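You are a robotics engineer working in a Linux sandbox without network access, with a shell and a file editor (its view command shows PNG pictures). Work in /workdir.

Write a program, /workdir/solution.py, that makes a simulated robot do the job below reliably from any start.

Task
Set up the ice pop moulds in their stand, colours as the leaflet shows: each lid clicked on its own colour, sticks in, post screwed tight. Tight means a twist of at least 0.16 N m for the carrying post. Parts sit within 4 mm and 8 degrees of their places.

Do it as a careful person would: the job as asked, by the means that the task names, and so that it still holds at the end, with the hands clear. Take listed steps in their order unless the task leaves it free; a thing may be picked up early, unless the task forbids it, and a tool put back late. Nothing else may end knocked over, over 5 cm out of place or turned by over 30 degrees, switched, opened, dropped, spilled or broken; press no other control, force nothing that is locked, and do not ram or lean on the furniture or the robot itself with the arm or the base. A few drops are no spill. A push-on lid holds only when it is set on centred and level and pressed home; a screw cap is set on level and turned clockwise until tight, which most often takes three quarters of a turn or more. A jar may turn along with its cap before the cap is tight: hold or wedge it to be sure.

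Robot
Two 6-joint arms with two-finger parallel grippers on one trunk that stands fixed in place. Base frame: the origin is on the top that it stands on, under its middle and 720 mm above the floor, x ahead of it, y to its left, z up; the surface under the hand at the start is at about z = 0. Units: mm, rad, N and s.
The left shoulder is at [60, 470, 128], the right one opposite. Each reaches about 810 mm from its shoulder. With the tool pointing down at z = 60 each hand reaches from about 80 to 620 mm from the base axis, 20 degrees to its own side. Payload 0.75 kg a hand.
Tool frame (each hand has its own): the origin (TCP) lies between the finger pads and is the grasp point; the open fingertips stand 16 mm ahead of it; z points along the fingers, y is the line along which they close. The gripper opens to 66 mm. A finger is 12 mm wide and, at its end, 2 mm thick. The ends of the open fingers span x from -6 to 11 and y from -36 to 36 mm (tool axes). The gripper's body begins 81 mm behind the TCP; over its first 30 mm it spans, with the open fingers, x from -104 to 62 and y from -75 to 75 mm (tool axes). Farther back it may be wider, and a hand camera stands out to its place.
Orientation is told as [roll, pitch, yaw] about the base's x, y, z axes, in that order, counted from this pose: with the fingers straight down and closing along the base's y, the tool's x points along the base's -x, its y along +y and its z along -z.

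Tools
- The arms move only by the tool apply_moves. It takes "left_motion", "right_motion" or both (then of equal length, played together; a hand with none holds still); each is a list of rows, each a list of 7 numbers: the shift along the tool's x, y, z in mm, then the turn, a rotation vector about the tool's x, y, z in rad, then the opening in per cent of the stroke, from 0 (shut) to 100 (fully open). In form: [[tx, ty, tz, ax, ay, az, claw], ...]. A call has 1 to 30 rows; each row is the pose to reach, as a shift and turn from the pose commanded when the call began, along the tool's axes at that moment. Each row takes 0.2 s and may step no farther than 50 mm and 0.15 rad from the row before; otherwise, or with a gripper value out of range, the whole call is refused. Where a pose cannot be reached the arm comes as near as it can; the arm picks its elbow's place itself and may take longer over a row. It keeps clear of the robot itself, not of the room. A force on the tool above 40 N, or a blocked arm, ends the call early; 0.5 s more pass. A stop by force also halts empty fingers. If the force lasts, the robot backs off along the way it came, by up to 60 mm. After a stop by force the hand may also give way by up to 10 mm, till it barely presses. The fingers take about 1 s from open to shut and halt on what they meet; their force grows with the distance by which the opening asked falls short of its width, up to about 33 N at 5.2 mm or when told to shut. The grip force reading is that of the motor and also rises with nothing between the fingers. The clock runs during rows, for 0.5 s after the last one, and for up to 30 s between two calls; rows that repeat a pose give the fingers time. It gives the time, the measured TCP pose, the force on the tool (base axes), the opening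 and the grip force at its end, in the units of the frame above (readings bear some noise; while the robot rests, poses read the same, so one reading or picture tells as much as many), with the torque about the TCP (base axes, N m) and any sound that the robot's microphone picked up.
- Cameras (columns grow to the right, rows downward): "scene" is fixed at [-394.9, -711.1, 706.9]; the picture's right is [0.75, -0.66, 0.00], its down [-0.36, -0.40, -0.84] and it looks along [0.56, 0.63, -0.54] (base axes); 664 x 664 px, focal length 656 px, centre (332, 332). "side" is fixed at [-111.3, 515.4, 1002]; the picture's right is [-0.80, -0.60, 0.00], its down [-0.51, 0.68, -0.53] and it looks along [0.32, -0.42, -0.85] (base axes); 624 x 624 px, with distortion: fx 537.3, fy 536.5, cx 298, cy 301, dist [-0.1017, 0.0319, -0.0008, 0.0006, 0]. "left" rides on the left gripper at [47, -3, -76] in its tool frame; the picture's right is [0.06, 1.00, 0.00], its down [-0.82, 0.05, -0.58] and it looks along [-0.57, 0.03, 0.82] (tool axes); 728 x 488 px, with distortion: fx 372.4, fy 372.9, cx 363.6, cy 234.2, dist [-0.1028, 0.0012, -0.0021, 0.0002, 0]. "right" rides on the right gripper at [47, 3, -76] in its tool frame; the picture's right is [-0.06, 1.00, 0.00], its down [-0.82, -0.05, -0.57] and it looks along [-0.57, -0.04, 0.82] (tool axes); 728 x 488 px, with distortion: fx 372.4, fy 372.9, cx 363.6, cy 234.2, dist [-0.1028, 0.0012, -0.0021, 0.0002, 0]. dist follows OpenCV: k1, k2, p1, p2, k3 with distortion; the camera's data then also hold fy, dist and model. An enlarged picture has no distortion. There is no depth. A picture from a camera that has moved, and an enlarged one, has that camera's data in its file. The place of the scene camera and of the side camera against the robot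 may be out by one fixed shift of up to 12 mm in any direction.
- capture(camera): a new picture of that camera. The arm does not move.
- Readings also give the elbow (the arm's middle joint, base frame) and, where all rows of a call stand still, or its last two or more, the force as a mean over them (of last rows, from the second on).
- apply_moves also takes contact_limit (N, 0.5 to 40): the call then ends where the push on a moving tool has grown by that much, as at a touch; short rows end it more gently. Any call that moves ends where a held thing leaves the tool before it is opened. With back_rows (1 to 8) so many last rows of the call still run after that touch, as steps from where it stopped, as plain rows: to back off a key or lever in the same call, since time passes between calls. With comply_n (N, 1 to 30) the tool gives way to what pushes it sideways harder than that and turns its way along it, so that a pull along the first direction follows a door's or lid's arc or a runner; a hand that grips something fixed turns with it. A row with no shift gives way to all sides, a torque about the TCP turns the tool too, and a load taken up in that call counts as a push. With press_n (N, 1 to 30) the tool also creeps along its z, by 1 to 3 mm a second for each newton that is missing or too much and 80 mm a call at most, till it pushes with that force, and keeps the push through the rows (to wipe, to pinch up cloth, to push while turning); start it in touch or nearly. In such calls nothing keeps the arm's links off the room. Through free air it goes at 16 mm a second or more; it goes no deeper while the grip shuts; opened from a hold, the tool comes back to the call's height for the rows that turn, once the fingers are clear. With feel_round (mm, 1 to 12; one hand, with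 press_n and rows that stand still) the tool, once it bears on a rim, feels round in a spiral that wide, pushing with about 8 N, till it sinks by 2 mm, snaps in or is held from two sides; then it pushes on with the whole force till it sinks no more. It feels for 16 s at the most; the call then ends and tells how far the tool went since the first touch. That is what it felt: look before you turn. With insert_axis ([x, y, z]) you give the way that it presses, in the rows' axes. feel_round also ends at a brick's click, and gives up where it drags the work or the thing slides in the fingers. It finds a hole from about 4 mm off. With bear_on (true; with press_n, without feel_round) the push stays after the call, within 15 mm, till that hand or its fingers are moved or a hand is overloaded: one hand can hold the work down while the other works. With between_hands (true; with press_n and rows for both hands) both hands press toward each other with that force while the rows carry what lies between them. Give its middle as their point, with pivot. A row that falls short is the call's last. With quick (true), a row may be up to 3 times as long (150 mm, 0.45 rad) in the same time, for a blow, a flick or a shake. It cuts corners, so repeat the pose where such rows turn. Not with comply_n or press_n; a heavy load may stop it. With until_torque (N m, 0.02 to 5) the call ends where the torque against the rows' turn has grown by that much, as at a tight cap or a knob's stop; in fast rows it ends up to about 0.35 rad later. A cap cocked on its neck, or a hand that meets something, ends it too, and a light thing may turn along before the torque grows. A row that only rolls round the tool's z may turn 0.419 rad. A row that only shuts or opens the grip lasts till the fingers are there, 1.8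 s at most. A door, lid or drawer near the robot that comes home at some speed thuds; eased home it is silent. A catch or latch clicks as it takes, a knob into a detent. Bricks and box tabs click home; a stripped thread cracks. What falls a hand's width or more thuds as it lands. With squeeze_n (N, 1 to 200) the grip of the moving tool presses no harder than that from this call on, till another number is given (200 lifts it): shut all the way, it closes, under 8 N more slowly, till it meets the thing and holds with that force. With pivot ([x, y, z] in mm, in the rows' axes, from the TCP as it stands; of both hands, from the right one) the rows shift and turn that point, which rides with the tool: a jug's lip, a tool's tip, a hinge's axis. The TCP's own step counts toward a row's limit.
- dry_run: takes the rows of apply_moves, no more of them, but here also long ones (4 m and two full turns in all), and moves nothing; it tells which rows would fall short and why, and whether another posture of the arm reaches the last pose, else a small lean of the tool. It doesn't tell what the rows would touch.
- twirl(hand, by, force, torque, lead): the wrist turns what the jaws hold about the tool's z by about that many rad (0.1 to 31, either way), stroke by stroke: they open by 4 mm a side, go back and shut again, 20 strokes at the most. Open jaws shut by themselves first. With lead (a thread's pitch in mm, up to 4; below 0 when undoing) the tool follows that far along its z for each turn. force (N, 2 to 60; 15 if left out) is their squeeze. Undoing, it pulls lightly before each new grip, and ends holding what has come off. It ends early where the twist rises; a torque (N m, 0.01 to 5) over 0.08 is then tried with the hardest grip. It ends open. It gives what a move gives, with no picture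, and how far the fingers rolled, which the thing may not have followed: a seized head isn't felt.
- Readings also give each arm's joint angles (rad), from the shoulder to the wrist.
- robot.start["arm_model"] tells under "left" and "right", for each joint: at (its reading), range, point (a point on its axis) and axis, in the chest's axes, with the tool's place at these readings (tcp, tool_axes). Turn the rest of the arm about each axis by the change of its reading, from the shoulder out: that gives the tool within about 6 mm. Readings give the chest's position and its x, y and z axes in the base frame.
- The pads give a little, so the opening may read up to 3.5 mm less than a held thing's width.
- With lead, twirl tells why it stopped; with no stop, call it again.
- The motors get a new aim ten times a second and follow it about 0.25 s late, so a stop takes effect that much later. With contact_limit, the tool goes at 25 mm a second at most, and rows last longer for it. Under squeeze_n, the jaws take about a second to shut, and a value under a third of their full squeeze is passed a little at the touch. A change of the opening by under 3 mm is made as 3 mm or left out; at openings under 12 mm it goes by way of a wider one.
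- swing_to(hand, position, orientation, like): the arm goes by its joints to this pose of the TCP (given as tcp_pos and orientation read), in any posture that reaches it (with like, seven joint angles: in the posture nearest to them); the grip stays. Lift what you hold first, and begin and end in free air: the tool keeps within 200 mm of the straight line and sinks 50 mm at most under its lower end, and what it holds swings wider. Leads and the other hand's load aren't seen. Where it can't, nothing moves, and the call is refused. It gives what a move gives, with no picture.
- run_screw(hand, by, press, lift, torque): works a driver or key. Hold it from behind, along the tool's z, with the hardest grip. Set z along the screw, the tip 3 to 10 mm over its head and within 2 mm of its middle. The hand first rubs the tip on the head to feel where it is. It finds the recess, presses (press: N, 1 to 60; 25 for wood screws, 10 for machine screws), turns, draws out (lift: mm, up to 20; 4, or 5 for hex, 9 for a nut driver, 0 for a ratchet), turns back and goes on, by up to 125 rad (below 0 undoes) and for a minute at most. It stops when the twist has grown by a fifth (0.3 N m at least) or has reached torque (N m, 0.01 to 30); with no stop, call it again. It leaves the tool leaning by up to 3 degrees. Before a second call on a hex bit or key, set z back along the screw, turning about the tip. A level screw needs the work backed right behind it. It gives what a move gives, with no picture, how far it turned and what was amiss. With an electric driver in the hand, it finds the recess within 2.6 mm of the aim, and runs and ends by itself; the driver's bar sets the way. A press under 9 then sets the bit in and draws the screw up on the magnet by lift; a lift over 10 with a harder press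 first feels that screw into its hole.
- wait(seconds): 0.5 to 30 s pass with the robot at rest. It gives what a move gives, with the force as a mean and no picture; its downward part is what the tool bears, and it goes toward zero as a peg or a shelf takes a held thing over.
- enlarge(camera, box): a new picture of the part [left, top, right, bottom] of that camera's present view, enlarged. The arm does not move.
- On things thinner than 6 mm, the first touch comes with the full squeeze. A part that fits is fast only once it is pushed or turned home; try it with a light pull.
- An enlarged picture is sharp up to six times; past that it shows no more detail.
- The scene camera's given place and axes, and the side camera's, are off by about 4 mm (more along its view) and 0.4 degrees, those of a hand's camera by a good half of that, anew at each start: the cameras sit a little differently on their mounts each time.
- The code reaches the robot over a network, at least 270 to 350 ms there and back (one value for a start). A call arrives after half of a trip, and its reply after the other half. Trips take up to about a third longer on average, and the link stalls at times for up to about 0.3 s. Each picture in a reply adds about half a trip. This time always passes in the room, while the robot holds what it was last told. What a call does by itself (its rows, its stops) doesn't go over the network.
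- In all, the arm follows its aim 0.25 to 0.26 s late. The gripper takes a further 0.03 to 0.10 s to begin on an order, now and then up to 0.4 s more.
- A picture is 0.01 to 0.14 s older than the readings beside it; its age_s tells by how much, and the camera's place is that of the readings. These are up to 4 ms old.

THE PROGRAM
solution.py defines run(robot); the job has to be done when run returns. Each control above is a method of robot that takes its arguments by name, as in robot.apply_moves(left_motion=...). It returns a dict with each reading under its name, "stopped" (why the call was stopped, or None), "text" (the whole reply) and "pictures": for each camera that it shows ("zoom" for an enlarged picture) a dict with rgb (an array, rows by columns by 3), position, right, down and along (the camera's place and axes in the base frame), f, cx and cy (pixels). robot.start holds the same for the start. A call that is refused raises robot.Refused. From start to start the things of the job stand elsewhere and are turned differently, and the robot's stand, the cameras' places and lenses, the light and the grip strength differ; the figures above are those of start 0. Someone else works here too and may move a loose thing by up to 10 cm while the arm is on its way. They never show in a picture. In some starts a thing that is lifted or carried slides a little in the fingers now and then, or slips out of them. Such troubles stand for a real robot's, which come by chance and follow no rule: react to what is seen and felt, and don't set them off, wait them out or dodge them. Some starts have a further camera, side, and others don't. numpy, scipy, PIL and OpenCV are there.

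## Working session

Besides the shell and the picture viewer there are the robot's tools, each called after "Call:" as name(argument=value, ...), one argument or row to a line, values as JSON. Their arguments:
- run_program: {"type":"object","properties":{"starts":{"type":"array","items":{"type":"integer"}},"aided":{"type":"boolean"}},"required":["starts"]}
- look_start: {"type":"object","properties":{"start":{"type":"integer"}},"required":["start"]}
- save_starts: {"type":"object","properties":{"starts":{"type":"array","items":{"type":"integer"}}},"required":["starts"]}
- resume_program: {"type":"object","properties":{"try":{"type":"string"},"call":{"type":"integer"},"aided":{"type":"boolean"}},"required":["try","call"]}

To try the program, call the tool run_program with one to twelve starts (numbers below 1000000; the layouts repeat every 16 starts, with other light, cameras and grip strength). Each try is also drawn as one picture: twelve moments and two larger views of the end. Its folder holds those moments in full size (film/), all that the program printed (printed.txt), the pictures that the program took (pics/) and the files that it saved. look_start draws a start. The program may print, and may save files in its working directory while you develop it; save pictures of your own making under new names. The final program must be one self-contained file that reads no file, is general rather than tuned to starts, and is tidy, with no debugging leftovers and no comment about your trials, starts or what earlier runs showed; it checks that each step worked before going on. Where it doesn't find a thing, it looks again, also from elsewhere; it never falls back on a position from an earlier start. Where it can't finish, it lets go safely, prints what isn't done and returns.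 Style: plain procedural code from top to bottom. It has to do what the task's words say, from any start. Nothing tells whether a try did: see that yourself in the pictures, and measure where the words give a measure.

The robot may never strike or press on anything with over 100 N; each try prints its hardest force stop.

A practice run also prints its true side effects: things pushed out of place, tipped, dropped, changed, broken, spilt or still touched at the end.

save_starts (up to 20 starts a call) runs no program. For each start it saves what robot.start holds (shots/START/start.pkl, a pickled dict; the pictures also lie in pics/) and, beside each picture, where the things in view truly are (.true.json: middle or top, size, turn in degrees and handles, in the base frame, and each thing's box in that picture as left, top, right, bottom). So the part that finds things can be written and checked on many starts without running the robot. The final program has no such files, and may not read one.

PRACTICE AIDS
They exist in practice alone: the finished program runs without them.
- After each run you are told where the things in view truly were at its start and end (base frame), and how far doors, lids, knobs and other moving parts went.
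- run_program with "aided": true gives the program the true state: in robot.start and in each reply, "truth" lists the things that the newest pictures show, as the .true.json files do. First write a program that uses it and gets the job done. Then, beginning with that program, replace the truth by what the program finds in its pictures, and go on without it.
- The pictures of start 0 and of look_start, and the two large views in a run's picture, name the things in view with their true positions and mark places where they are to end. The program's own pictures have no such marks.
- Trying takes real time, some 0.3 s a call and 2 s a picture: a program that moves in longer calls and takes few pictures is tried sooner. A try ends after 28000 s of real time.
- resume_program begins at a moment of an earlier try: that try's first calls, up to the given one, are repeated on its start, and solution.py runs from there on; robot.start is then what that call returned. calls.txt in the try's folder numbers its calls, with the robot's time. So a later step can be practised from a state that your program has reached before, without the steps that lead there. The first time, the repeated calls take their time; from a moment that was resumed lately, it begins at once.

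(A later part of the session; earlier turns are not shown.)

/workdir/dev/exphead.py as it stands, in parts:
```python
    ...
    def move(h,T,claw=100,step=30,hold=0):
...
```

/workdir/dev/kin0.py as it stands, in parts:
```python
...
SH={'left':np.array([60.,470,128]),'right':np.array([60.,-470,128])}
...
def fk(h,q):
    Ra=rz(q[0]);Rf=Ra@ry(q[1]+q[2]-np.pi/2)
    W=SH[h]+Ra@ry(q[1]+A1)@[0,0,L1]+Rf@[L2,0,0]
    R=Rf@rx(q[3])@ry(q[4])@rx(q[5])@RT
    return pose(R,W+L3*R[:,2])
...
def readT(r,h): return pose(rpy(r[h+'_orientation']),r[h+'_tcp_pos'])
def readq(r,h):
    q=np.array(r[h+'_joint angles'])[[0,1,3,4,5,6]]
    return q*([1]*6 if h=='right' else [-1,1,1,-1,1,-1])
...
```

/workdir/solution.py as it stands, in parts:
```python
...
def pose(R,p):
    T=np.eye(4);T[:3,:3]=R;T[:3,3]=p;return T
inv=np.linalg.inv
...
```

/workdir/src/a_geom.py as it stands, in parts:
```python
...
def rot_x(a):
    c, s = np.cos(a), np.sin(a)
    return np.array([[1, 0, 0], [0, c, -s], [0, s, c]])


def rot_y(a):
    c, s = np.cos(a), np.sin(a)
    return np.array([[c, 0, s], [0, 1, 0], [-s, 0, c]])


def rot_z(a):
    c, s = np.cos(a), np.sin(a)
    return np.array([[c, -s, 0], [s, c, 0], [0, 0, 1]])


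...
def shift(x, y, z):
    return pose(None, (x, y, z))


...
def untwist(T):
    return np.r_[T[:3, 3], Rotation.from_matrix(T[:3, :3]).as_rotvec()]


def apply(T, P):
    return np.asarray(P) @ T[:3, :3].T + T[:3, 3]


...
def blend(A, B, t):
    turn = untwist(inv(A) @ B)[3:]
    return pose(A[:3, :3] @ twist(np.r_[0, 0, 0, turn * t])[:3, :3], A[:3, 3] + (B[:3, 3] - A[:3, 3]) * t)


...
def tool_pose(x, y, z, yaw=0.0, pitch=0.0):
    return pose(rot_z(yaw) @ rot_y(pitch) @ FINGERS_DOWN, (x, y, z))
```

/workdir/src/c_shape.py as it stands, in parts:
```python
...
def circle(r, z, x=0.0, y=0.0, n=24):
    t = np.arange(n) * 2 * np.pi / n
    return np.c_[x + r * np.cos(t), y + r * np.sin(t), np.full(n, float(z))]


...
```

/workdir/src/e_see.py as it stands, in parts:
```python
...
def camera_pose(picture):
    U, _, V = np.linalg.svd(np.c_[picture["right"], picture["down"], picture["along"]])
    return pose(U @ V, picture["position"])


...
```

View /workdir/v/b.png

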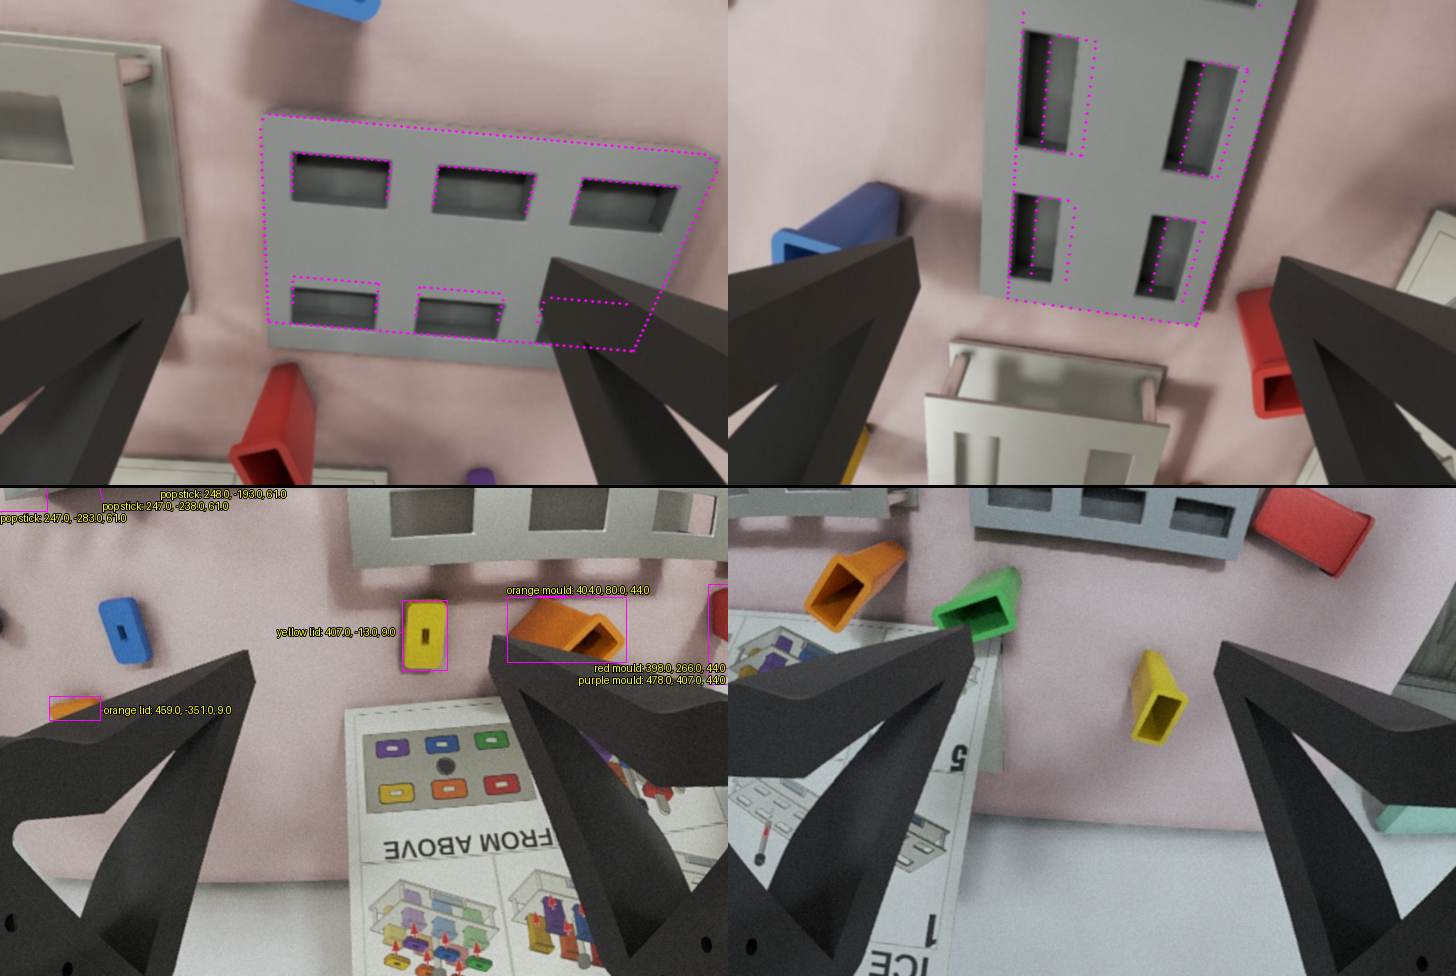

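```bash
cd /workdir; sed -i "s/^k=dict(A=107,B=55.*/k=dict(A=107,B=62,H=25,a=23.3,b=11.5,px=69,py=36);T=flat(293,363,yaw)/" dev/d6.py; python dev/d6.py | tail -5
python - <<'E'
import pickle,sys,numpy as np
sys.path.insert(0,'dev');from kin0 import *
np.set_printoptions(precision=2,suppress=True,linewidth=160)
for s in (0,3,7,12):
    d=pickle.load(open(f'shots/{s}/start.pkl','rb'))
    print([ (readT(d,h)[:3,3]-fk(h,readq(d,h))[:3,3]) for h in SH], d['right_orientation'],d['right_tcp_pos'],d['pictures']['scene']['position'])
print(d.keys()); print({k:v for k,v in d['pictures']['left'].items() if k!='rgb'})
E
```

```text
q 0.57 134 | q 0.78 102 | q 0.8 185 | q 0.66 95 | {'A': 106.14, 'B': 61.62, 'H': 20.7, 'a': 23.29, 'b': 11.44, 'px': 69.0, 'py': 34.47} med 0.14779752457560663
[289.04 367.67  24.69] 91.48919044212114
[283.78 347.2   22.82] 89.8799498903726
[295.31 365.75   7.62] 88.92292466103999
[290.74 371.58   5.53] 88.7983431129536
[array([-0.22,  0.05, -0.07]), array([ 0.06,  0.28, -0.06])] [-0.012, 0.007, 0.001] [351.0, -49.7, 227.5] [-394.9 -711.1  706.9]
[array([-0.12, -0.33,  0.01]), array([ 0.3 , -0.35,  0.04])] [-0.013, 0.005, 0.002] [287.5, -39.0, 259.4] [ 561.  -747.9  757.8]
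[array([ 0.31,  0.22, -0.39]), array([ 0.11,  0.26, -0.62])] [-0.01, 0.009, 0.0] [347.1, -71.8, 228.7] [-544.   867.7  973.6]
[array([-0.14, -0.53, -0.31]), array([ 0.15, -0.06,  0.37])] [-0.011, 0.005, -0.002] [329.4, -130.0, 229.3] [  555.  -1130.9   863.3]
dict_keys(['stopped', 'text', 'clock', 'left_tcp_pos', 'left_orientation', 'left_ft_force', 'left_torque', 'left_width', 'left_finger_force', 'left_joint angles', 'left_elbow', 'right_tcp_pos', 'right_orientation', 'right_ft_force', 'right_torque', 'right_width', 'right_finger_force', 'right_joint angles', 'right_elbow', 'chest position', 'chest axes', 'pictures', 'arm_model'])
{'position': array([278.4, 140.3, 305. ]), 'right': array([-0.06,  1.  ,  0.01]), 'down': array([0.82, 0.04, 0.57]), 'along': array([ 0.57,  0.04, -0.82]), 'f': 372.4, 'cx': 363.6, 'cy': 234.2, 'fy': 372.9, 'dist': array([-0.1,  0. , -0. ,  0. ,  0. ]), 'model': 'radial', 'age_s': 0.032}
```

```bash
cd /workdir; cat > src/b_arm.py <<'E'
# ---------------------------------------------------------------- the arms

SHOULDERS = dict(left=np.array([60.0, 470, 128]), right=np.array([60.0, -470, 128]))
UPPER_ARM, UPPER_BEND, FOREARM, HAND_LENGTH = np.hypot(300, 59.55), np.arctan2(59.55, 300), 300.0, 199.7
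WRIST_TO_TOOL = np.array([[0.0, 0, 1], [0, 1, 0], [-1, 0, 0]])
LOWEST = np.array([-2.5, -1.6, 0.5, -2.8, 0.3, -2.85])
HIGHEST = np.array([2.5, 1.12, 2.85, 2.8, 2.05, 2.85])
STROKE = 66.0

arms = {}


def elbow_and_wrist(hand, q):
    out = np.array([np.cos(q[0]), np.sin(q[0]), 0])
    elbow = SHOULDERS[hand] + UPPER_ARM * (out * np.sin(q[1] + UPPER_BEND) + UP * np.cos(q[1] + UPPER_BEND))
    return elbow, elbow + FOREARM * (out * np.sin(q[1] + q[2]) + UP * np.cos(q[1] + q[2]))


def forward(hand, q):
    """The tool's pose at these six joint angles."""
    R = rot_z(q[0]) @ rot_y(q[1] + q[2] - np.pi / 2) @ rot_x(q[3]) @ rot_y(q[4]) @ rot_x(q[5]) @ WRIST_TO_TOOL
    return pose(R, elbow_and_wrist(hand, q)[1] + HAND_LENGTH * R[:, 2])


def joints_for(hand, T):
    """The joint angles for a tool pose, elbow up and wrist bent down; out of reach the arm is stretched."""
    w = T[:3, 3] - HAND_LENGTH * T[:3, 2] - SHOULDERS[hand]
    turn, rise = np.arctan2(w[1], w[0]), np.arctan2(w[2], np.hypot(w[0], w[1]))
    d = np.clip(norm(w), 20, UPPER_ARM + FOREARM - 0.01)
    upper = np.pi / 2 - rise - np.arccos((UPPER_ARM ** 2 + d * d - FOREARM ** 2) / (2 * UPPER_ARM * d)) - UPPER_BEND
    fore = np.arccos((FOREARM ** 2 + d * d - UPPER_ARM ** 2) / (2 * FOREARM * d)) - rise
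    M = (rot_z(turn) @ rot_y(fore)).T @ T[:3, :3] @ WRIST_TO_TOOL.T
    return np.array([turn, upper, fore + np.pi / 2 - upper, np.arctan2(M[1, 0], -M[2, 0]),
                     np.arccos(np.clip(M[0, 0], -1, 1)), np.arctan2(M[0, 1], M[0, 2])])


def leeway(hand, q):
    """How far the nearest joint is from the end of its range; below 0 the pose is not to be used."""
    q = q - arms[hand]["offset"]
    return min((q - LOWEST).min(), (HIGHEST - q).min())


def read_pose(reply, hand):
    return pose(Rotation.from_euler("xyz", reply[hand + "_orientation"]).as_matrix() @ FINGERS_DOWN,
                reply[hand + "_tcp_pos"])


def joints(hand):
    return arms[hand]["read"] + arms[hand]["offset"]


def tool(hand):
    """Where the tool truly is: the readings, put right by the calibration."""
    return forward(hand, joints(hand))


def note(reply):
    for hand in HANDS:
        arms[hand].update(read=joints_for(hand, read_pose(reply, hand)), width=reply[hand + "_width"],
                          force=np.array(reply[hand + "_ft_force"]))
    return reply


def set_up_arms(start):
    for hand in HANDS:
        mount = inv(read_pose(start, hand)) @ camera_pose(start["pictures"][hand])
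        arms[hand] = dict(offset=np.zeros(6), mount=mount, told_mount=mount, aim=None, claw=STROKE,
                          way=np.zeros(6), trim=np.zeros((3, 6)), holds=None, grip=None)
    note(start)


def lead(hand, read, way):
    """How far the command has to lie ahead of joints that sag and are going that way against their friction."""
    r = norm((elbow_and_wrist(hand, read)[1] - SHOULDERS[hand])[:2])
    sag = np.array([0, 0.07 * r - 7.5, 5.5, 0, 0, 0]) / 1000
    friction = np.array([2.0, 0.026 * r + 6.4, 6.5, 2.4, 2.8, 2.2]) / 1000
    return way * friction - sag + arms[hand]["trim"][way.astype(int), range(6)]


def take_aim(robot, hand):
    """Give the arm its present place as an absolute aim, since some calls leave the aim unknown."""
    arm = arms[hand]
    arm["way"] = np.zeros(6)
    arm["aim"] = forward(hand, arm["read"] + lead(hand, arm["read"], arm["way"]))
    orientation = Rotation.from_matrix(arm["aim"][:3, :3] @ FINGERS_DOWN).as_euler("xyz")
    try:
        note(robot.swing_to(hand=hand, position=arm["aim"][:3, 3].tolist(), orientation=orientation.tolist()))
    except robot.Refused:
        arm["aim"] = forward(hand, arm["read"])


def send(robot, hand, aims, **options):
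    """Play a list of commanded poses."""
    arm = arms[hand]
    claw = float(np.clip(100 * arm["claw"] / STROKE, 0, 100))
    for k in range(0, len(aims), 18):
        part = aims[k:k + 18]
        rows = [untwist(inv(arm["aim"]) @ T).tolist() + [claw] for T in part]
        reply = note(robot.apply_moves(**{hand + "_motion": rows}, **options))
        arm["aim"] = part[-1]
        if reply["stopped"] or "press_n" in options:
            take_aim(robot, hand)
            break
    return reply


def drive(robot, hand, path, step=36, free=True):
    """Follow a path of true joint angles, making up for sag and friction, and learn those from a free move."""
    arm = arms[hand]
    begin, q, aims = arm["read"], arm["read"], []
    for goal in path:
        goal = goal - arm["offset"]
        D = untwist(inv(forward(hand, q)) @ forward(hand, goal))
        count = int(max(norm(D[:3]) / step, abs(goal - q) @ [10, 10, 10, 0, 0, 0] * 20 / step,
                        abs(goal - q).sum() / 0.11, 0) + 1)
        arm["way"] = np.where(abs(goal - q) > 0.0004, np.sign(goal - q), arm["way"])
        for at in np.linspace(q, goal, count + 1)[1:]:
            aims.append(forward(hand, at + lead(hand, at, arm["way"])))
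        before, q = q, goal
    reply = send(robot, hand, spaced(hand, arm["aim"], aims + aims[-1:]))
    if free and not reply["stopped"]:
        short = q - arm["read"]
        moved = (arm["read"] - (begin if len(path) == 1 else before)) * arm["way"] > 0.0004
        stuck = ~moved & (short * arm["way"] > 0.0006)
        change = np.where(moved, short, stuck * arm["way"] * np.clip(abs(short), 0.001, 0.003))
        arm["trim"][arm["way"].astype(int), range(6)] += np.clip(change, -0.01, 0.01)
        arm["trim"] = np.clip(arm["trim"], -0.015, 0.015)
    return reply


def spaced(hand, last, aims):
    """The same commanded poses, with more between them where a row would be too long."""
    out = []
    for T in aims:
        D = untwist(inv(last) @ T)
        count = int(max(norm(D[:3]) / 48, norm(D[3:]) / 0.14)) + 1
        out += [blend(last, T, (k + 1) / count) for k in range(count)]
        last = T
    return out


def line(hand, A, B):
    count = int(max(norm(A[:3, 3] - B[:3, 3]) / 15, norm(untwist(inv(A) @ B)[3:]) / 0.1)) + 1
    return [joints_for(hand, blend(A, B, (k + 1) / count)) for k in range(count)]


def glide(robot, hand, T, step=20, free=True):
    """Move the tool in a straight line."""
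    return drive(robot, hand, line(hand, tool(hand), T), step, free)


def settle(robot, hand, T, point=(0, 0, 0), within=0.5, tries=5):
    """Creep up on a pose until that point of the tool lies right; it gives the error that is left."""
    for _ in range(tries):
        if norm((apply(tool(hand), point) - apply(T, point)) * [1, 1, 0.6]) < within:
            break
        if glide(robot, hand, T)["stopped"]:
            break
    return apply(tool(hand), point) - apply(T, point)


def set_jaws(robot, hand, opening, squeeze=200):
    arms[hand]["claw"] = opening
    return send(robot, hand, [arms[hand]["aim"]] * (2 if opening == 0 else 1), squeeze_n=squeeze)


E
cat > dev/mk.sh <<'E'
#!/bin/bash
# usage: mk.sh [extra files] -> solution.py
cd /workdir; cat $(ls src/*.py) "$@" > solution.py; python -m py_compile solution.py && wc -l solution.py
E
chmod +x dev/mk.sh
cat > dev/exp5.py <<'E'

import pickle
def run(robot):
    np.set_printoptions(precision=2,suppress=True,linewidth=160)
    set_up_arms(robot.start);rng=np.random.default_rng(0);log=[]
    for h in HANDS: take_aim(robot,h)
    for h,s in (('left',1),('right',-1)):
        drive(robot,h,[joints_for(h,tool_pose(330,s*520,260))])
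    for h,s in (('left',1),('right',-1)):
        drive(robot,h,[joints_for(h,tool_pose(300,s*520,260,0,0))])
        for w in (66,40,14):
            r=set_jaws(robot,h,w);print(w,r[h+'_width'],r['clock'])
            log.append((h,r[h+'_width'],robot.capture(camera=h)['pictures'][h],arms[h]['mount']))
        r=set_jaws(robot,h,0);print(r[h+'_width'],r['text'][-300:])
        set_jaws(robot,h,66)
        for P in ([280,s*250,170],[280,s*30,170]):
            E=[]
            for i in range(6):
                T=tool_pose(*(P+rng.uniform(-20,20,3)),rng.uniform(-.3,.3),rng.uniform(-.1,.1));pt=(0,0,80)
                drive(robot,h,[joints_for(h,shift(5,5,30)@T)]);e=[]
                for k in range(4):
                    glide(robot,h,T);e.append(apply(tool(h),pt)-apply(T,pt))
                T=shift(0,0,-10)@T;glide(robot,h,T,free=False);e.append(apply(tool(h),pt)-apply(T,pt))
                E.append(e)
            print(h,P,np.sqrt((np.array(E)**2).mean(0)).round(2).tolist())
            print((arms[h]['trim']*1000).round(1).tolist())
        drive(robot,h,[joints_for(h,tool_pose(300,s*300,230)),joints_for(h,tool_pose(330,s*520,260))])
    pickle.dump(log,open('log.pkl','wb'))
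E
dev/mk.sh dev/exp5.py
```

```text
606 solution.py
```

Call:
run_program(
  starts=[0,1,2,3],
)

```text
start 0: the program ran to its end; ended at 306 s after 179 calls; force stops 0; side effects: none; picture: runs/009_start0/film.png
truly, at the start (base frame, mm): red mould middle [398.0, 266.0, 44.0], turned -159.0 degrees; pop stick middle [248.0, -193.0, 61.0], turned -90.0 degrees; orange mould middle [404.0, 80.0, 44.0], turned 138.0 degrees; pop stick middle [247.0, -238.0, 61.0], turned -90.0 degrees; yellow mould middle [124.0, 104.0, 44.0], turned 21.0 degrees; pop stick middle [247.0, -283.0, 61.0], turned -90.0 degrees; green mould middle [42.0, 201.0, 44.0], turned -144.0 degrees; pop stick middle [204.0, -192.0, 61.0], turned -90.0 degrees; blue mould middle [167.0, 277.0, 44.0], turned -99.0 degrees; pop stick middle [203.0, -237.0, 61.0], turned -90.0 degrees; purple mould middle [478.0, 407.0, 44.0], turned -164.0 degrees; pop stick middle [203.0, -282.0, 61.0], turned -90.0 degrees; red lid middle [87.0, -20.0, 9.0], turned -76.0 degrees; orange lid middle [459.0, -351.0, 9.0], turned -86.0 degrees; yellow lid middle [407.0, -13.0, 9.0], turned 176.0 degrees; green lid middle [476.0, -250.0, 9.0], turned -59.0 degrees
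truly, at the end (base frame, mm): red mould middle [398.0, 266.0, 44.0], turned -159.0 degrees; pop stick middle [248.0, -193.0, 61.0], turned -90.0 degrees; orange mould middle [404.0, 80.0, 44.0], turned 138.0 degrees; pop stick middle [247.0, -238.0, 61.0], turned -90.0 degrees; yellow mould middle [124.0, 104.0, 44.0], turned 21.0 degrees; pop stick middle [247.0, -283.0, 61.0], turned -90.0 degrees; green mould middle [42.0, 201.0, 44.0], turned -144.0 degrees; pop stick middle [204.0, -192.0, 61.0], turned -90.0 degrees; blue mould middle [167.0, 277.0, 44.0], turned -99.0 degrees; pop stick middle [203.0, -237.0, 61.0], turned -90.0 degrees; purple mould middle [478.0, 407.0, 44.0], turned -164.0 degrees; pop stick middle [203.0, -282.0, 61.0], turned -90.0 degrees; red lid middle [87.0, -20.0, 9.0], turned -76.0 degrees; orange lid middle [459.0, -351.0, 9.0], turned -86.0 degrees; yellow lid middle [407.0, -13.0, 9.0], turned 176.0 degrees; green lid middle [476.0, -250.0, 9.0], turned -59.0 degrees
66 66.0 21.8
40 39.9 23.8
14 14.1 25.8
0.0 dth: 66.0
right_finger_force: 0.1
right_joint angles: [-0.183, -0.281, 0.0, 1.765, 0.002, 1.655, -0.18]
right_elbow: [34.0, -465.0, 432.9]
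left joints allow a turn about the tool's z of: [2.793, -3.142]
chest position: [0.0, 0.1, 128.0]
chest axes: [[1.0, 0.0, 0.0], [0.0, 1.0, 0.0], [0.0, 0.0, 1.0]]
left [280, 250, 170] [[1.3, 0.64, 0.96], [0.55, 0.85, 0.9], [0.41, 0.92, 0.61], [0.47, 0.4, 0.54], [0.38, 0.72, 0.84]]
[[0.0, 0.0, 0.0, 0.0, 0.0, 0.0], [-2.2, 2.1, -2.6, 1.8, 3.0, 1.3], [-3.3, 0.4, -2.6, 2.1, 0.2, -3.1]]
left [280, 30, 170] [[0.62, 0.84, 1.89], [0.98, 0.93, 1.68], [0.5, 0.61, 1.42], [0.34, 0.59, 0.42], [1.03, 0.69, 1.66]]
[[0.0, 0.0, 0.0, 0.0, 0.0, 0.0], [-0.0, 0.5, -4.6, -3.0, -3.7, -0.3], [1.3, -4.3, 0.9, -1.5, 5.7, 0.8]]
66 66.0 163.7
40 39.9 165.7
14 14.1 167.8
0.0 idth: 0.0
right_finger_force: 25.4
right_joint angles: [-0.208, -0.374, 0.0, 1.841, 0.0, 1.674, -0.213]
right_elbow: [7.0, -459.0, 429.0]
right joints allow a turn about the tool's z of: [3.142, -2.793]
chest position: [0.0, 0.1, 128.0]
chest axes: [[1.0, 0.0, 0.0], [0.0, 1.0, 0.0], [0.0, 0.0, 1.0]]
right [280, -250, 170] [[0.45, 0.55, 0.53], [0.56, 0.5, 0.43], [0.56, 0.53, 0.4], [0.42, 0.58, 0.77], [0.55, 0.33, 1.42]]
[[0.0, 0.0, 0.0, 0.0, 0.0, 0.0], [-3.5, 2.4, 2.2, -0.1, -0.4, -3.1], [0.8, 2.2, -0.1, 2.9, -3.8, -1.2]]
right [280, -30, 170] [[1.03, 0.8, 1.3], [1.07, 1.45, 1.87], [0.7, 0.81, 1.96], [0.85, 1.13, 1.69], [0.79, 0.6, 0.56]]
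[[0.0, 0.0, 0.0, 0.0, 0.0, 0.0], [-0.2, 2.7, -3.9, -1.2, -5.4, -1.0], [2.9, 3.7, 1.1, 2.1, 2.6, -0.4]]

start 1: the program ran to its end; ended at 292 s after 178 calls; force stops 0; side effects: none; picture: runs/009_start1/film.png
truly, at the start (base frame, mm): red mould middle [489.0, 274.0, 44.0], turned -87.0 degrees; pop stick middle [270.0, -247.0, 61.0], turned -82.0 degrees; orange mould middle [395.0, 111.0, 44.0], turned 102.0 degrees; pop stick middle [276.0, -291.0, 61.0], turned -82.0 degrees; yellow mould middle [435.0, 207.0, 44.0], turned 174.0 degrees; pop stick middle [282.0, -336.0, 61.0], turned -82.0 degrees; green mould middle [220.0, 485.0, 44.0], turned -171.0 degrees; pop stick middle [226.0, -253.0, 61.0], turned -82.0 degrees; blue mould middle [397.0, 446.0, 44.0], turned 44.0 degrees; pop stick middle [233.0, -297.0, 61.0], turned -82.0 degrees; purple mould middle [120.0, 284.0, 44.0], turned 154.0 degrees; pop stick middle [239.0, -342.0, 61.0], turned -82.0 degrees; red lid middle [379.0, -263.0, 9.0], turned -74.0 degrees; orange lid middle [151.0, -282.0, 9.0], turned 124.0 degrees; yellow lid middle [345.0, -461.0, 9.0], turned -141.0 degrees; green lid middle [410.0, -83.0, 9.0], turned -121.0 degrees
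truly, at the end (base frame, mm): red mould middle [489.0, 274.0, 44.0], turned -87.0 degrees; pop stick middle [270.0, -247.0, 61.0], turned -82.0 degrees; orange mould middle [395.0, 111.0, 44.0], turned 102.0 degrees; pop stick middle [276.0, -291.0, 61.0], turned -82.0 degrees; yellow mould middle [435.0, 207.0, 44.0], turned 174.0 degrees; pop stick middle [282.0, -336.0, 61.0], turned -82.0 degrees; green mould middle [220.0, 485.0, 44.0], turned -171.0 degrees; pop stick middle [226.0, -253.0, 61.0], turned -82.0 degrees; blue mould middle [397.0, 446.0, 44.0], turned 44.0 degrees; pop stick middle [233.0, -297.0, 61.0], turned -82.0 degrees; purple mould middle [120.0, 284.0, 44.0], turned 154.0 degrees; pop stick middle [239.0, -342.0, 61.0], turned -82.0 degrees; red lid middle [379.0, -263.0, 9.0], turned -74.0 degrees; orange lid middle [151.0, -282.0, 9.0], turned 124.0 degrees; yellow lid middle [345.0, -461.0, 9.0], turned -141.0 degrees; green lid middle [410.0, -83.0, 9.0], turned -121.0 degrees
66 66.0 20.4
40 40.0 22.3
14 14.0 24.1
0.0 : 66.0
right_finger_force: 0.0
right_joint angles: [-0.182, -0.286, 0.0, 1.761, 0.002, 1.663, -0.183]
right_elbow: [32.9, -465.0, 433.0]
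left joints allow a turn about the tool's z of: [2.793, -3.142]
chest position: [-0.0, -0.1, 128.0]
chest axes: [[1.0, 0.0, 0.0], [0.0, 1.0, 0.0], [0.0, 0.0, 1.0]]
left [280, 250, 170] [[1.78, 1.57, 1.59], [0.93, 0.79, 1.38], [0.56, 0.55, 0.57], [0.5, 0.46, 0.43], [1.71, 0.81, 1.72]]
[[0.0, 0.0, 0.0, 0.0, 0.0, 0.0], [1.4, -3.4, 4.4, -1.4, -6.3, -2.8], [-0.7, -1.2, 3.2, 0.9, -4.4, -4.7]]
left [280, 30, 170] [[1.37, 1.06, 2.54], [0.45, 1.19, 1.83], [1.27, 1.28, 2.5], [0.6, 0.89, 2.3], [0.54, 0.9, 1.87]]
[[0.0, 0.0, 0.0, 0.0, 0.0, 0.0], [3.9, 4.8, -5.6, -2.4, -0.1, 2.9], [0.4, 2.2, -3.2, 2.6, -0.5, 0.6]]
66 66.0 155.3
40 40.0 157.1
14 14.0 159.0
0.0 : 0.0
right_finger_force: 23.2
right_joint angles: [-0.209, -0.37, 0.0, 1.848, -0.007, 1.674, -0.211]
right_elbow: [7.9, -459.1, 428.9]
right joints allow a turn about the tool's z of: [3.142, -2.793]
chest position: [-0.0, -0.1, 128.0]
chest axes: [[1.0, 0.0, 0.0], [0.0, 1.0, 0.0], [0.0, 0.0, 1.0]]
right [280, -250, 170] [[1.95, 1.44, 1.91], [1.01, 1.12, 1.0], [0.35, 1.02, 0.91], [0.74, 1.21, 0.66], [0.95, 1.34, 1.32]]
[[0.0, 0.0, 0.0, 0.0, 0.0, 0.0], [3.0, 0.3, -1.0, 3.0, 0.9, -1.0], [-0.4, 4.5, -4.1, 4.5, 3.0, 0.8]]
right [280, -30, 170] [[1.15, 0.73, 2.28], [1.3, 0.69, 1.41], [0.92, 1.31, 1.86], [0.58, 0.97, 1.4], [0.42, 0.51, 1.36]]
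[[0.0, 0.0, 0.0, 0.0, 0.0, 0.0], [-2.4, 0.7, -0.2, 0.8, -1.6, -1.5], [-4.2, 2.5, -2.6, 1.3, -1.9, 0.5]]

start 2: the program ran to its end; ended at 305 s after 179 calls; force stops 0; side effects: none; picture: runs/009_start2/film.png
truly, at the start (base frame, mm): red mould middle [395.0, 516.0, 44.0], turned -53.0 degrees; pop stick middle [96.0, -141.0, 61.0], turned -78.0 degrees; orange mould middle [433.0, 239.0, 44.0], turned 59.0 degrees; pop stick middle [105.0, -185.0, 61.0], turned -78.0 degrees; yellow mould middle [409.0, 148.0, 44.0], turned -53.0 degrees; pop stick middle [114.0, -229.0, 61.0], turned -78.0 degrees; green mould middle [431.0, 346.0, 44.0], turned -107.0 degrees; pop stick middle [52.0, -150.0, 61.0], turned -78.0 degrees; blue mould middle [99.0, 238.0, 44.0], turned 123.0 degrees; pop stick middle [62.0, -194.0, 61.0], turned -78.0 degrees; purple mould middle [181.0, 364.0, 44.0], turned -114.0 degrees; pop stick middle [71.0, -238.0, 61.0], turned -78.0 degrees; red lid middle [533.0, -326.0, 9.0], turned 54.0 degrees; orange lid middle [163.0, -352.0, 9.0], turned 111.0 degrees; yellow lid middle [335.0, -317.0, 9.0], turned 87.0 degrees; green lid middle [404.0, 33.0, 9.0], turned 164.0 degrees
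truly, at the end (base frame, mm): red mould middle [395.0, 516.0, 44.0], turned -53.0 degrees; pop stick middle [96.0, -141.0, 61.0], turned -78.0 degrees; orange mould middle [433.0, 239.0, 44.0], turned 59.0 degrees; pop stick middle [105.0, -185.0, 61.0], turned -78.0 degrees; yellow mould middle [409.0, 148.0, 44.0], turned -53.0 degrees; pop stick middle [114.0, -229.0, 61.0], turned -78.0 degrees; green mould middle [431.0, 346.0, 44.0], turned -107.0 degrees; pop stick middle [52.0, -150.0, 61.0], turned -78.0 degrees; blue mould middle [99.0, 238.0, 44.0], turned 123.0 degrees; pop stick middle [62.0, -194.0, 61.0], turned -78.0 degrees; purple mould middle [181.0, 364.0, 44.0], turned -114.0 degrees; pop stick middle [71.0, -238.0, 61.0], turned -78.0 degrees; red lid middle [533.0, -326.0, 9.0], turned 54.0 degrees; orange lid middle [163.0, -352.0, 9.0], turned 111.0 degrees; yellow lid middle [335.0, -317.0, 9.0], turned 87.0 degrees; green lid middle [404.0, 33.0, 9.0], turned 164.0 degrees
66 66.0 25.0
40 40.0 27.1
14 13.9 29.1
0.0 th: 66.0
right_finger_force: 0.0
right_joint angles: [-0.187, -0.279, 0.0, 1.759, 0.002, 1.663, -0.187]
right_elbow: [34.8, -464.9, 432.9]
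left joints allow a turn about the tool's z of: [2.793, -3.142]
chest position: [0.1, 0.1, 128.0]
chest axes: [[1.0, 0.0, 0.0], [0.0, 1.0, 0.0], [0.0, 0.0, 1.0]]
left [280, 250, 170] [[0.76, 0.86, 1.61], [0.81, 0.74, 1.13], [0.56, 0.81, 1.26], [0.47, 0.42, 0.54], [0.48, 0.73, 0.92]]
[[0.0, 0.0, 0.0, 0.0, 0.0, 0.0], [0.2, -5.0, -0.2, -2.7, 0.8, 3.7], [1.9, 0.9, 0.5, 1.4, 4.4, 2.5]]
left [280, 30, 170] [[1.27, 1.08, 2.01], [0.84, 1.21, 2.05], [0.71, 0.27, 0.59], [0.61, 0.43, 0.8], [1.0, 1.17, 1.93]]
[[0.0, 0.0, 0.0, 0.0, 0.0, 0.0], [0.3, -1.5, -2.8, -1.4, -5.4, 2.4], [-1.3, -0.5, 3.2, 2.9, 4.5, -4.4]]
66 66.0 165.1
40 40.0 167.1
14 13.9 169.1
0.0 width: 0.0
right_finger_force: 21.7
right_joint angles: [-0.204, -0.37, 0.0, 1.843, 0.0, 1.672, -0.204]
right_elbow: [8.0, -459.0, 429.1]
right joints allow a turn about the tool's z of: [3.142, -2.793]
chest position: [0.1, 0.1, 128.0]
chest axes: [[1.0, 0.0, 0.0], [0.0, 1.0, 0.0], [0.0, 0.0, 1.0]]
right [280, -250, 170] [[0.45, 0.81, 0.39], [0.57, 0.98, 0.37], [0.94, 0.73, 0.25], [0.87, 0.86, 0.45], [0.49, 0.95, 1.15]]
[[0.0, 0.0, 0.0, 0.0, 0.0, 0.0], [2.3, -0.8, -4.3, 0.6, 2.8, -3.6], [0.2, 1.9, 1.0, 2.3, 1.1, -4.7]]
right [280, -30, 170] [[0.85, 1.21, 1.5], [0.59, 1.04, 1.21], [1.03, 0.83, 1.83], [0.88, 1.18, 0.91], [0.73, 1.27, 2.29]]
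[[0.0, 0.0, 0.0, 0.0, 0.0, 0.0], [0.3, 4.6, -13.1, -0.2, 2.6, 1.5], [-1.7, 4.7, -5.0, 1.7, -0.5, -1.2]]

start 3: the program ran to its end; ended at 301 s after 179 calls; force stops 0; side effects: none; picture: runs/009_start3/film.png
truly, at the start (base frame, mm): red mould middle [314.0, 422.0, 13.0], turned -12.0 degrees; pop stick middle [263.0, -291.0, 61.0], turned -94.0 degrees; orange mould middle [394.0, 71.0, 44.0], turned -42.0 degrees; pop stick middle [260.0, -336.0, 61.0], turned -94.0 degrees; yellow mould middle [473.0, 320.0, 44.0], turned -11.0 degrees; pop stick middle [257.0, -381.0, 61.0], turned -94.0 degrees; green mould middle [402.0, 169.0, 44.0], turned 114.0 degrees; pop stick middle [220.0, -288.0, 61.0], turned -94.0 degrees; blue mould middle [171.0, 382.0, 44.0], turned 68.0 degrees; pop stick middle [216.0, -333.0, 61.0], turned -94.0 degrees; purple mould middle [98.0, 199.0, 44.0], turned -12.0 degrees; pop stick middle [213.0, -378.0, 61.0], turned -94.0 degrees; red lid middle [365.0, -289.0, 9.0], turned 65.0 degrees; orange lid middle [199.0, -470.0, 9.0], turned 63.0 degrees; yellow lid middle [29.0, -134.0, 9.0], turned -62.0 degrees; green lid middle [422.0, -491.0, 9.0], turned 180.0 degrees
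truly, at the end (base frame, mm): red mould middle [314.0, 422.0, 13.0], turned -12.0 degrees; pop stick middle [263.0, -291.0, 61.0], turned -94.0 degrees; orange mould middle [394.0, 71.0, 44.0], turned -42.0 degrees; pop stick middle [260.0, -336.0, 61.0], turned -94.0 degrees; yellow mould middle [473.0, 320.0, 44.0], turned -11.0 degrees; pop stick middle [257.0, -381.0, 61.0], turned -94.0 degrees; green mould middle [402.0, 169.0, 44.0], turned 114.0 degrees; pop stick middle [220.0, -288.0, 61.0], turned -94.0 degrees; blue mould middle [171.0, 382.0, 44.0], turned 68.0 degrees; pop stick middle [216.0, -333.0, 61.0], turned -94.0 degrees; purple mould middle [98.0, 199.0, 44.0], turned -12.0 degrees; pop stick middle [213.0, -378.0, 61.0], turned -94.0 degrees; red lid middle [365.0, -289.0, 9.0], turned 65.0 degrees; orange lid middle [199.0, -470.0, 9.0], turned 63.0 degrees; yellow lid middle [29.0, -134.0, 9.0], turned -62.0 degrees; green lid middle [422.0, -491.0, 9.0], turned 180.0 degrees
66 65.9 22.7
40 40.1 24.6
14 14.1 26.8
0.0 : 65.9
right_finger_force: 0.2
right_joint angles: [-0.187, -0.276, 0.0, 1.758, 0.003, 1.662, -0.185]
right_elbow: [35.9, -465.0, 433.0]
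left joints allow a turn about the tool's z of: [2.793, -3.142]
chest position: [-0.1, -0.0, 128.0]
chest axes: [[1.0, 0.0, 0.0], [0.0, 1.0, 0.0], [0.0, 0.0, 1.0]]
left [280, 250, 170] [[0.89, 1.2, 1.17], [0.39, 0.82, 1.21], [0.63, 0.93, 0.95], [0.56, 0.78, 0.96], [0.26, 0.37, 0.97]]
[[0.0, 0.0, 0.0, 0.0, 0.0, 0.0], [-0.8, -1.5, 0.0, -0.0, 1.4, -2.4], [0.9, 3.6, 0.0, 2.8, 2.0, -0.6]]
left [280, 30, 170] [[0.76, 1.15, 0.81], [1.26, 0.63, 1.25], [0.57, 0.91, 0.67], [0.84, 0.97, 1.58], [0.71, 0.92, 1.24]]
[[0.0, 0.0, 0.0, 0.0, 0.0, 0.0], [-0.7, 1.9, -0.6, -2.9, -3.4, -1.1], [0.6, 4.2, -12.0, -0.8, -3.2, 0.6]]
66 65.9 160.9
40 40.1 162.9
14 14.1 164.9
0.0  0.0
right_finger_force: 25.6
right_joint angles: [-0.208, -0.374, 0.0, 1.845, -0.003, 1.676, -0.209]
right_elbow: [6.9, -458.9, 429.0]
right joints allow a turn about the tool's z of: [3.142, -2.793]
chest position: [-0.1, -0.0, 128.0]
chest axes: [[1.0, 0.0, 0.0], [0.0, 1.0, 0.0], [0.0, 0.0, 1.0]]
right [280, -250, 170] [[0.45, 0.85, 0.54], [0.5, 0.47, 0.74], [0.3, 0.77, 0.55], [0.75, 0.71, 0.42], [0.43, 0.44, 0.62]]
[[0.0, 0.0, 0.0, 0.0, 0.0, 0.0], [-1.4, 0.6, -3.3, -3.3, 0.4, -2.2], [-0.3, 1.9, -3.1, 2.0, 1.8, -2.1]]
right [280, -30, 170] [[0.74, 1.17, 0.7], [0.54, 0.31, 0.58], [1.41, 0.84, 1.17], [1.18, 1.2, 1.43], [0.9, 0.89, 2.1]]
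[[0.0, 0.0, 0.0, 0.0, 0.0, 0.0], [1.0, 6.8, -9.6, -3.4, 3.8, -0.7], [0.1, -0.0, -1.9, -1.0, 0.7, -0.2]]
```

```bash
cd /workdir; cat > dev/exp6.py <<'E'

import pickle
def run(robot):
    set_up_arms(robot.start);log=[];h='left';take_aim(robot,h)
    q=joints_for(h,tool_pose(280,100,170));drive(robot,h,[q]);c=joints_for(h,arms[h]['aim'])
    def step(d,n=1,tag=''):
        nonlocal c
        c=c+d;r=send(robot,h,[forward(h,c)]*n);log.append((tag,r['clock'],c.copy(),arms[h]['read'].copy(),r['left_joint angles'],arms[h]['force']))
    def wait(t):
        r=note(robot.wait(seconds=t));log.append(('w',r['clock'],c.copy(),arms[h]['read'].copy(),r['left_joint angles'],arms[h]['force']))
    s=np.array([1,1,-1,1,1,1.])
    step(-s*.03);step(s*.05)
    for k in range(20): step(s*.001)
    for k in range(4): wait(2)
    for k in range(8): step(s*.001)
    for k in range(30): step(-s*.002)
    for k in range(3): wait(2)
    for k in range(14): step(s*.005)
    for k in range(3): wait(2)
    for k in range(6): step(-s*.015)
    for k in range(3): wait(2)
    pickle.dump(log,open('log.pkl','wb'))
E
dev/mk.sh dev/exp6.py
```

```text
600 solution.py
```

Call:
run_program(
  starts=[0],
)

```text
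start 0: the program ran to its end; ended at 130 s after 95 calls; force stops 0; side effects: none; picture: runs/010_start0/film.png
truly, at the start (base frame, mm): red mould middle [398.0, 266.0, 44.0], turned -159.0 degrees; pop stick middle [248.0, -193.0, 61.0], turned -90.0 degrees; orange mould middle [404.0, 80.0, 44.0], turned 138.0 degrees; pop stick middle [247.0, -238.0, 61.0], turned -90.0 degrees; yellow mould middle [124.0, 104.0, 44.0], turned 21.0 degrees; pop stick middle [247.0, -283.0, 61.0], turned -90.0 degrees; green mould middle [42.0, 201.0, 44.0], turned -144.0 degrees; pop stick middle [204.0, -192.0, 61.0], turned -90.0 degrees; blue mould middle [167.0, 277.0, 44.0], turned -99.0 degrees; pop stick middle [203.0, -237.0, 61.0], turned -90.0 degrees; purple mould middle [478.0, 407.0, 44.0], turned -164.0 degrees; pop stick middle [203.0, -282.0, 61.0], turned -90.0 degrees; red lid middle [87.0, -20.0, 9.0], turned -76.0 degrees; orange lid middle [459.0, -351.0, 9.0], turned -86.0 degrees; yellow lid middle [407.0, -13.0, 9.0], turned 176.0 degrees; green lid middle [476.0, -250.0, 9.0], turned -59.0 degrees
truly, at the end (base frame, mm): red mould middle [398.0, 266.0, 44.0], turned -159.0 degrees; pop stick middle [248.0, -193.0, 61.0], turned -90.0 degrees; orange mould middle [404.0, 80.0, 44.0], turned 138.0 degrees; pop stick middle [247.0, -238.0, 61.0], turned -90.0 degrees; yellow mould middle [124.0, 104.0, 44.0], turned 21.0 degrees; pop stick middle [247.0, -283.0, 61.0], turned -90.0 degrees; green mould middle [42.0, 201.0, 44.0], turned -144.0 degrees; pop stick middle [204.0, -192.0, 61.0], turned -90.0 degrees; blue mould middle [167.0, 277.0, 44.0], turned -99.0 degrees; pop stick middle [203.0, -237.0, 61.0],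 turned -90.0 degrees; purple mould middle [478.0, 407.0, 44.0], turned -164.0 degrees; pop stick middle [203.0, -282.0, 61.0], turned -90.0 degrees; red lid middle [87.0, -20.0, 9.0], turned -76.0 degrees; orange lid middle [459.0, -351.0, 9.0], turned -86.0 degrees; yellow lid middle [407.0, -13.0, 9.0], turned 176.0 degrees; green lid middle [476.0, -250.0, 9.0], turned -59.0 degrees
```

```bash
cd /workdir; python - <<'E'
import pickle,numpy as np,cv2
L=pickle.load(open('runs/010_start0/log.pkl','rb'))
C=np.array([l[2] for l in L]);Q=np.array([l[3] for l in L]);
im=np.full((1000,1800,3),255,np.uint8)
for j in range(6):
    x0,y0=(j%2)*900,(j//2)*333
    for A,col in((C-C[1],(200,200,200)),(Q-C[1],(255,0,0)),((C-Q)*4,(0,0,255))):
        a=A[:,j]*1000;a=a-(a.max()+a.min())/2 if col==(0,0,255) else a-((C-C[1])[:,j].mean()*1000)
        P=np.c_[x0+20+np.arange(len(a))*9,y0+166-a*2.6].astype(int)
        cv2.polylines(im,[P],False,col,1,cv2.LINE_AA)
        for p,l in zip(P,L): cv2.circle(im,tuple(map(int,p)),2,(0,160,0) if l[0]=='w' else col,-1)
    cv2.putText(im,str(j),(x0+5,y0+20),0,.7,(0,0,0))
cv2.imwrite('v/a.png',im)
np.set_printoptions(precision=1,suppress=True,linewidth=200)
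for j in (0,1,4): print(j,((C-Q)[:,j]*1000))
E
```

```text
0 [-2.6  2.1  0.7  0.9  2.4  2.6  3.5  1.4 -0.8  0.1  0.5 -0.1  2.1  0.8  1.5  0.2  0.5  1.   0.5  1.3  1.2  0.7  0.9  0.1  0.2  0.   1.   2.   1.7 -0.2  1.3 -0.2 -0.5 -1.8 -4.  -5.3 -3.5 -3.1 -4.9
 -3.3 -2.3 -4.1 -5.4 -5.4 -2.3 -3.7 -5.4 -4.8 -2.6 -4.6 -6.2 -3.3 -4.8 -5.7 -6.1 -4.1 -5.1 -2.1 -3.7 -4.8 -3.4 -4.2 -3.8 -4.6 -3.4 -3.1 -3.6  0.9  2.8 -2.1 -0.6 -0.6 -2.1  1.1 -1.9 -0.1  1.5 -1.3
  0.5 -1.9  0.7 -0.5 -0.6 -0.9 -5.2 -6.3 -5.2 -3.9 -5.8 -6.2 -4.8 -4.6 -3.9]
1 [-31.    0.7   0.2  -4.   -3.4  -3.3  -2.7  -2.5  -1.7  -1.2  -0.8  -1.1  -2.   -1.9  -1.5  -0.7  -0.    1.    1.3   2.2   1.1  -0.7  -1.7  -2.4  -2.7  -3.   -2.   -2.4  -1.4  -1.3  -2.1  -1.   -0.1
   0.6  -1.6  -4.7  -7.8  -9.9 -11.3 -13.4 -16.2 -18.2 -20.  -21.6 -23.4 -25.  -27.3 -27.2 -31.  -33.9 -34.6 -36.1 -37.7 -39.5 -39.1 -40.2 -42.  -43.9 -38.7 -40.4 -41.8 -41.6 -40.  -39.1 -37.8 -37.
 -35.6 -29.  -24.2 -19.4 -13.2  -8.9  -3.4  -0.9  -2.5  -3.9  -2.7   0.3  -0.6   2.1   0.6  -1.8  -2.7  -3.4 -18.2 -32.3 -41.9 -39.7 -36.8 -40.8 -35.7 -34.7 -33.6]
4 [ -5.3   7.9   7.3  -0.6   1.3   2.9   3.3   3.    4.    4.8   5.9   0.3   1.3   2.4   2.4   3.7   4.6   6.1   5.5   6.4   4.6   6.5   6.5   5.8   6.1   6.7   7.7   4.7   5.1   6.4   6.3   5.9   6.9
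   7.9   6.1   3.5   0.4  -1.8  -1.6  -3.3  -4.8  -4.8  -6.1  -8.5  -3.4  -1.   -2.1  -2.5  -7.3  -9.9  -1.2  -2.9  -5.   -7.2   1.4  -0.6  -2.8  -4.8  -2.5  -3.7  -4.7  -7.   -3.6  -1.8  -1.7  -3.
  -2.    3.8   7.8   5.9   6.9   2.8   6.4   4.8   3.6   2.2  -0.1   4.7   7.1  10.1   3.9   2.1   1.9   1.6 -10.1  -4.5  -9.7  -6.8  -1.2  -7.8  -5.3  -4.7  -4.8]
```

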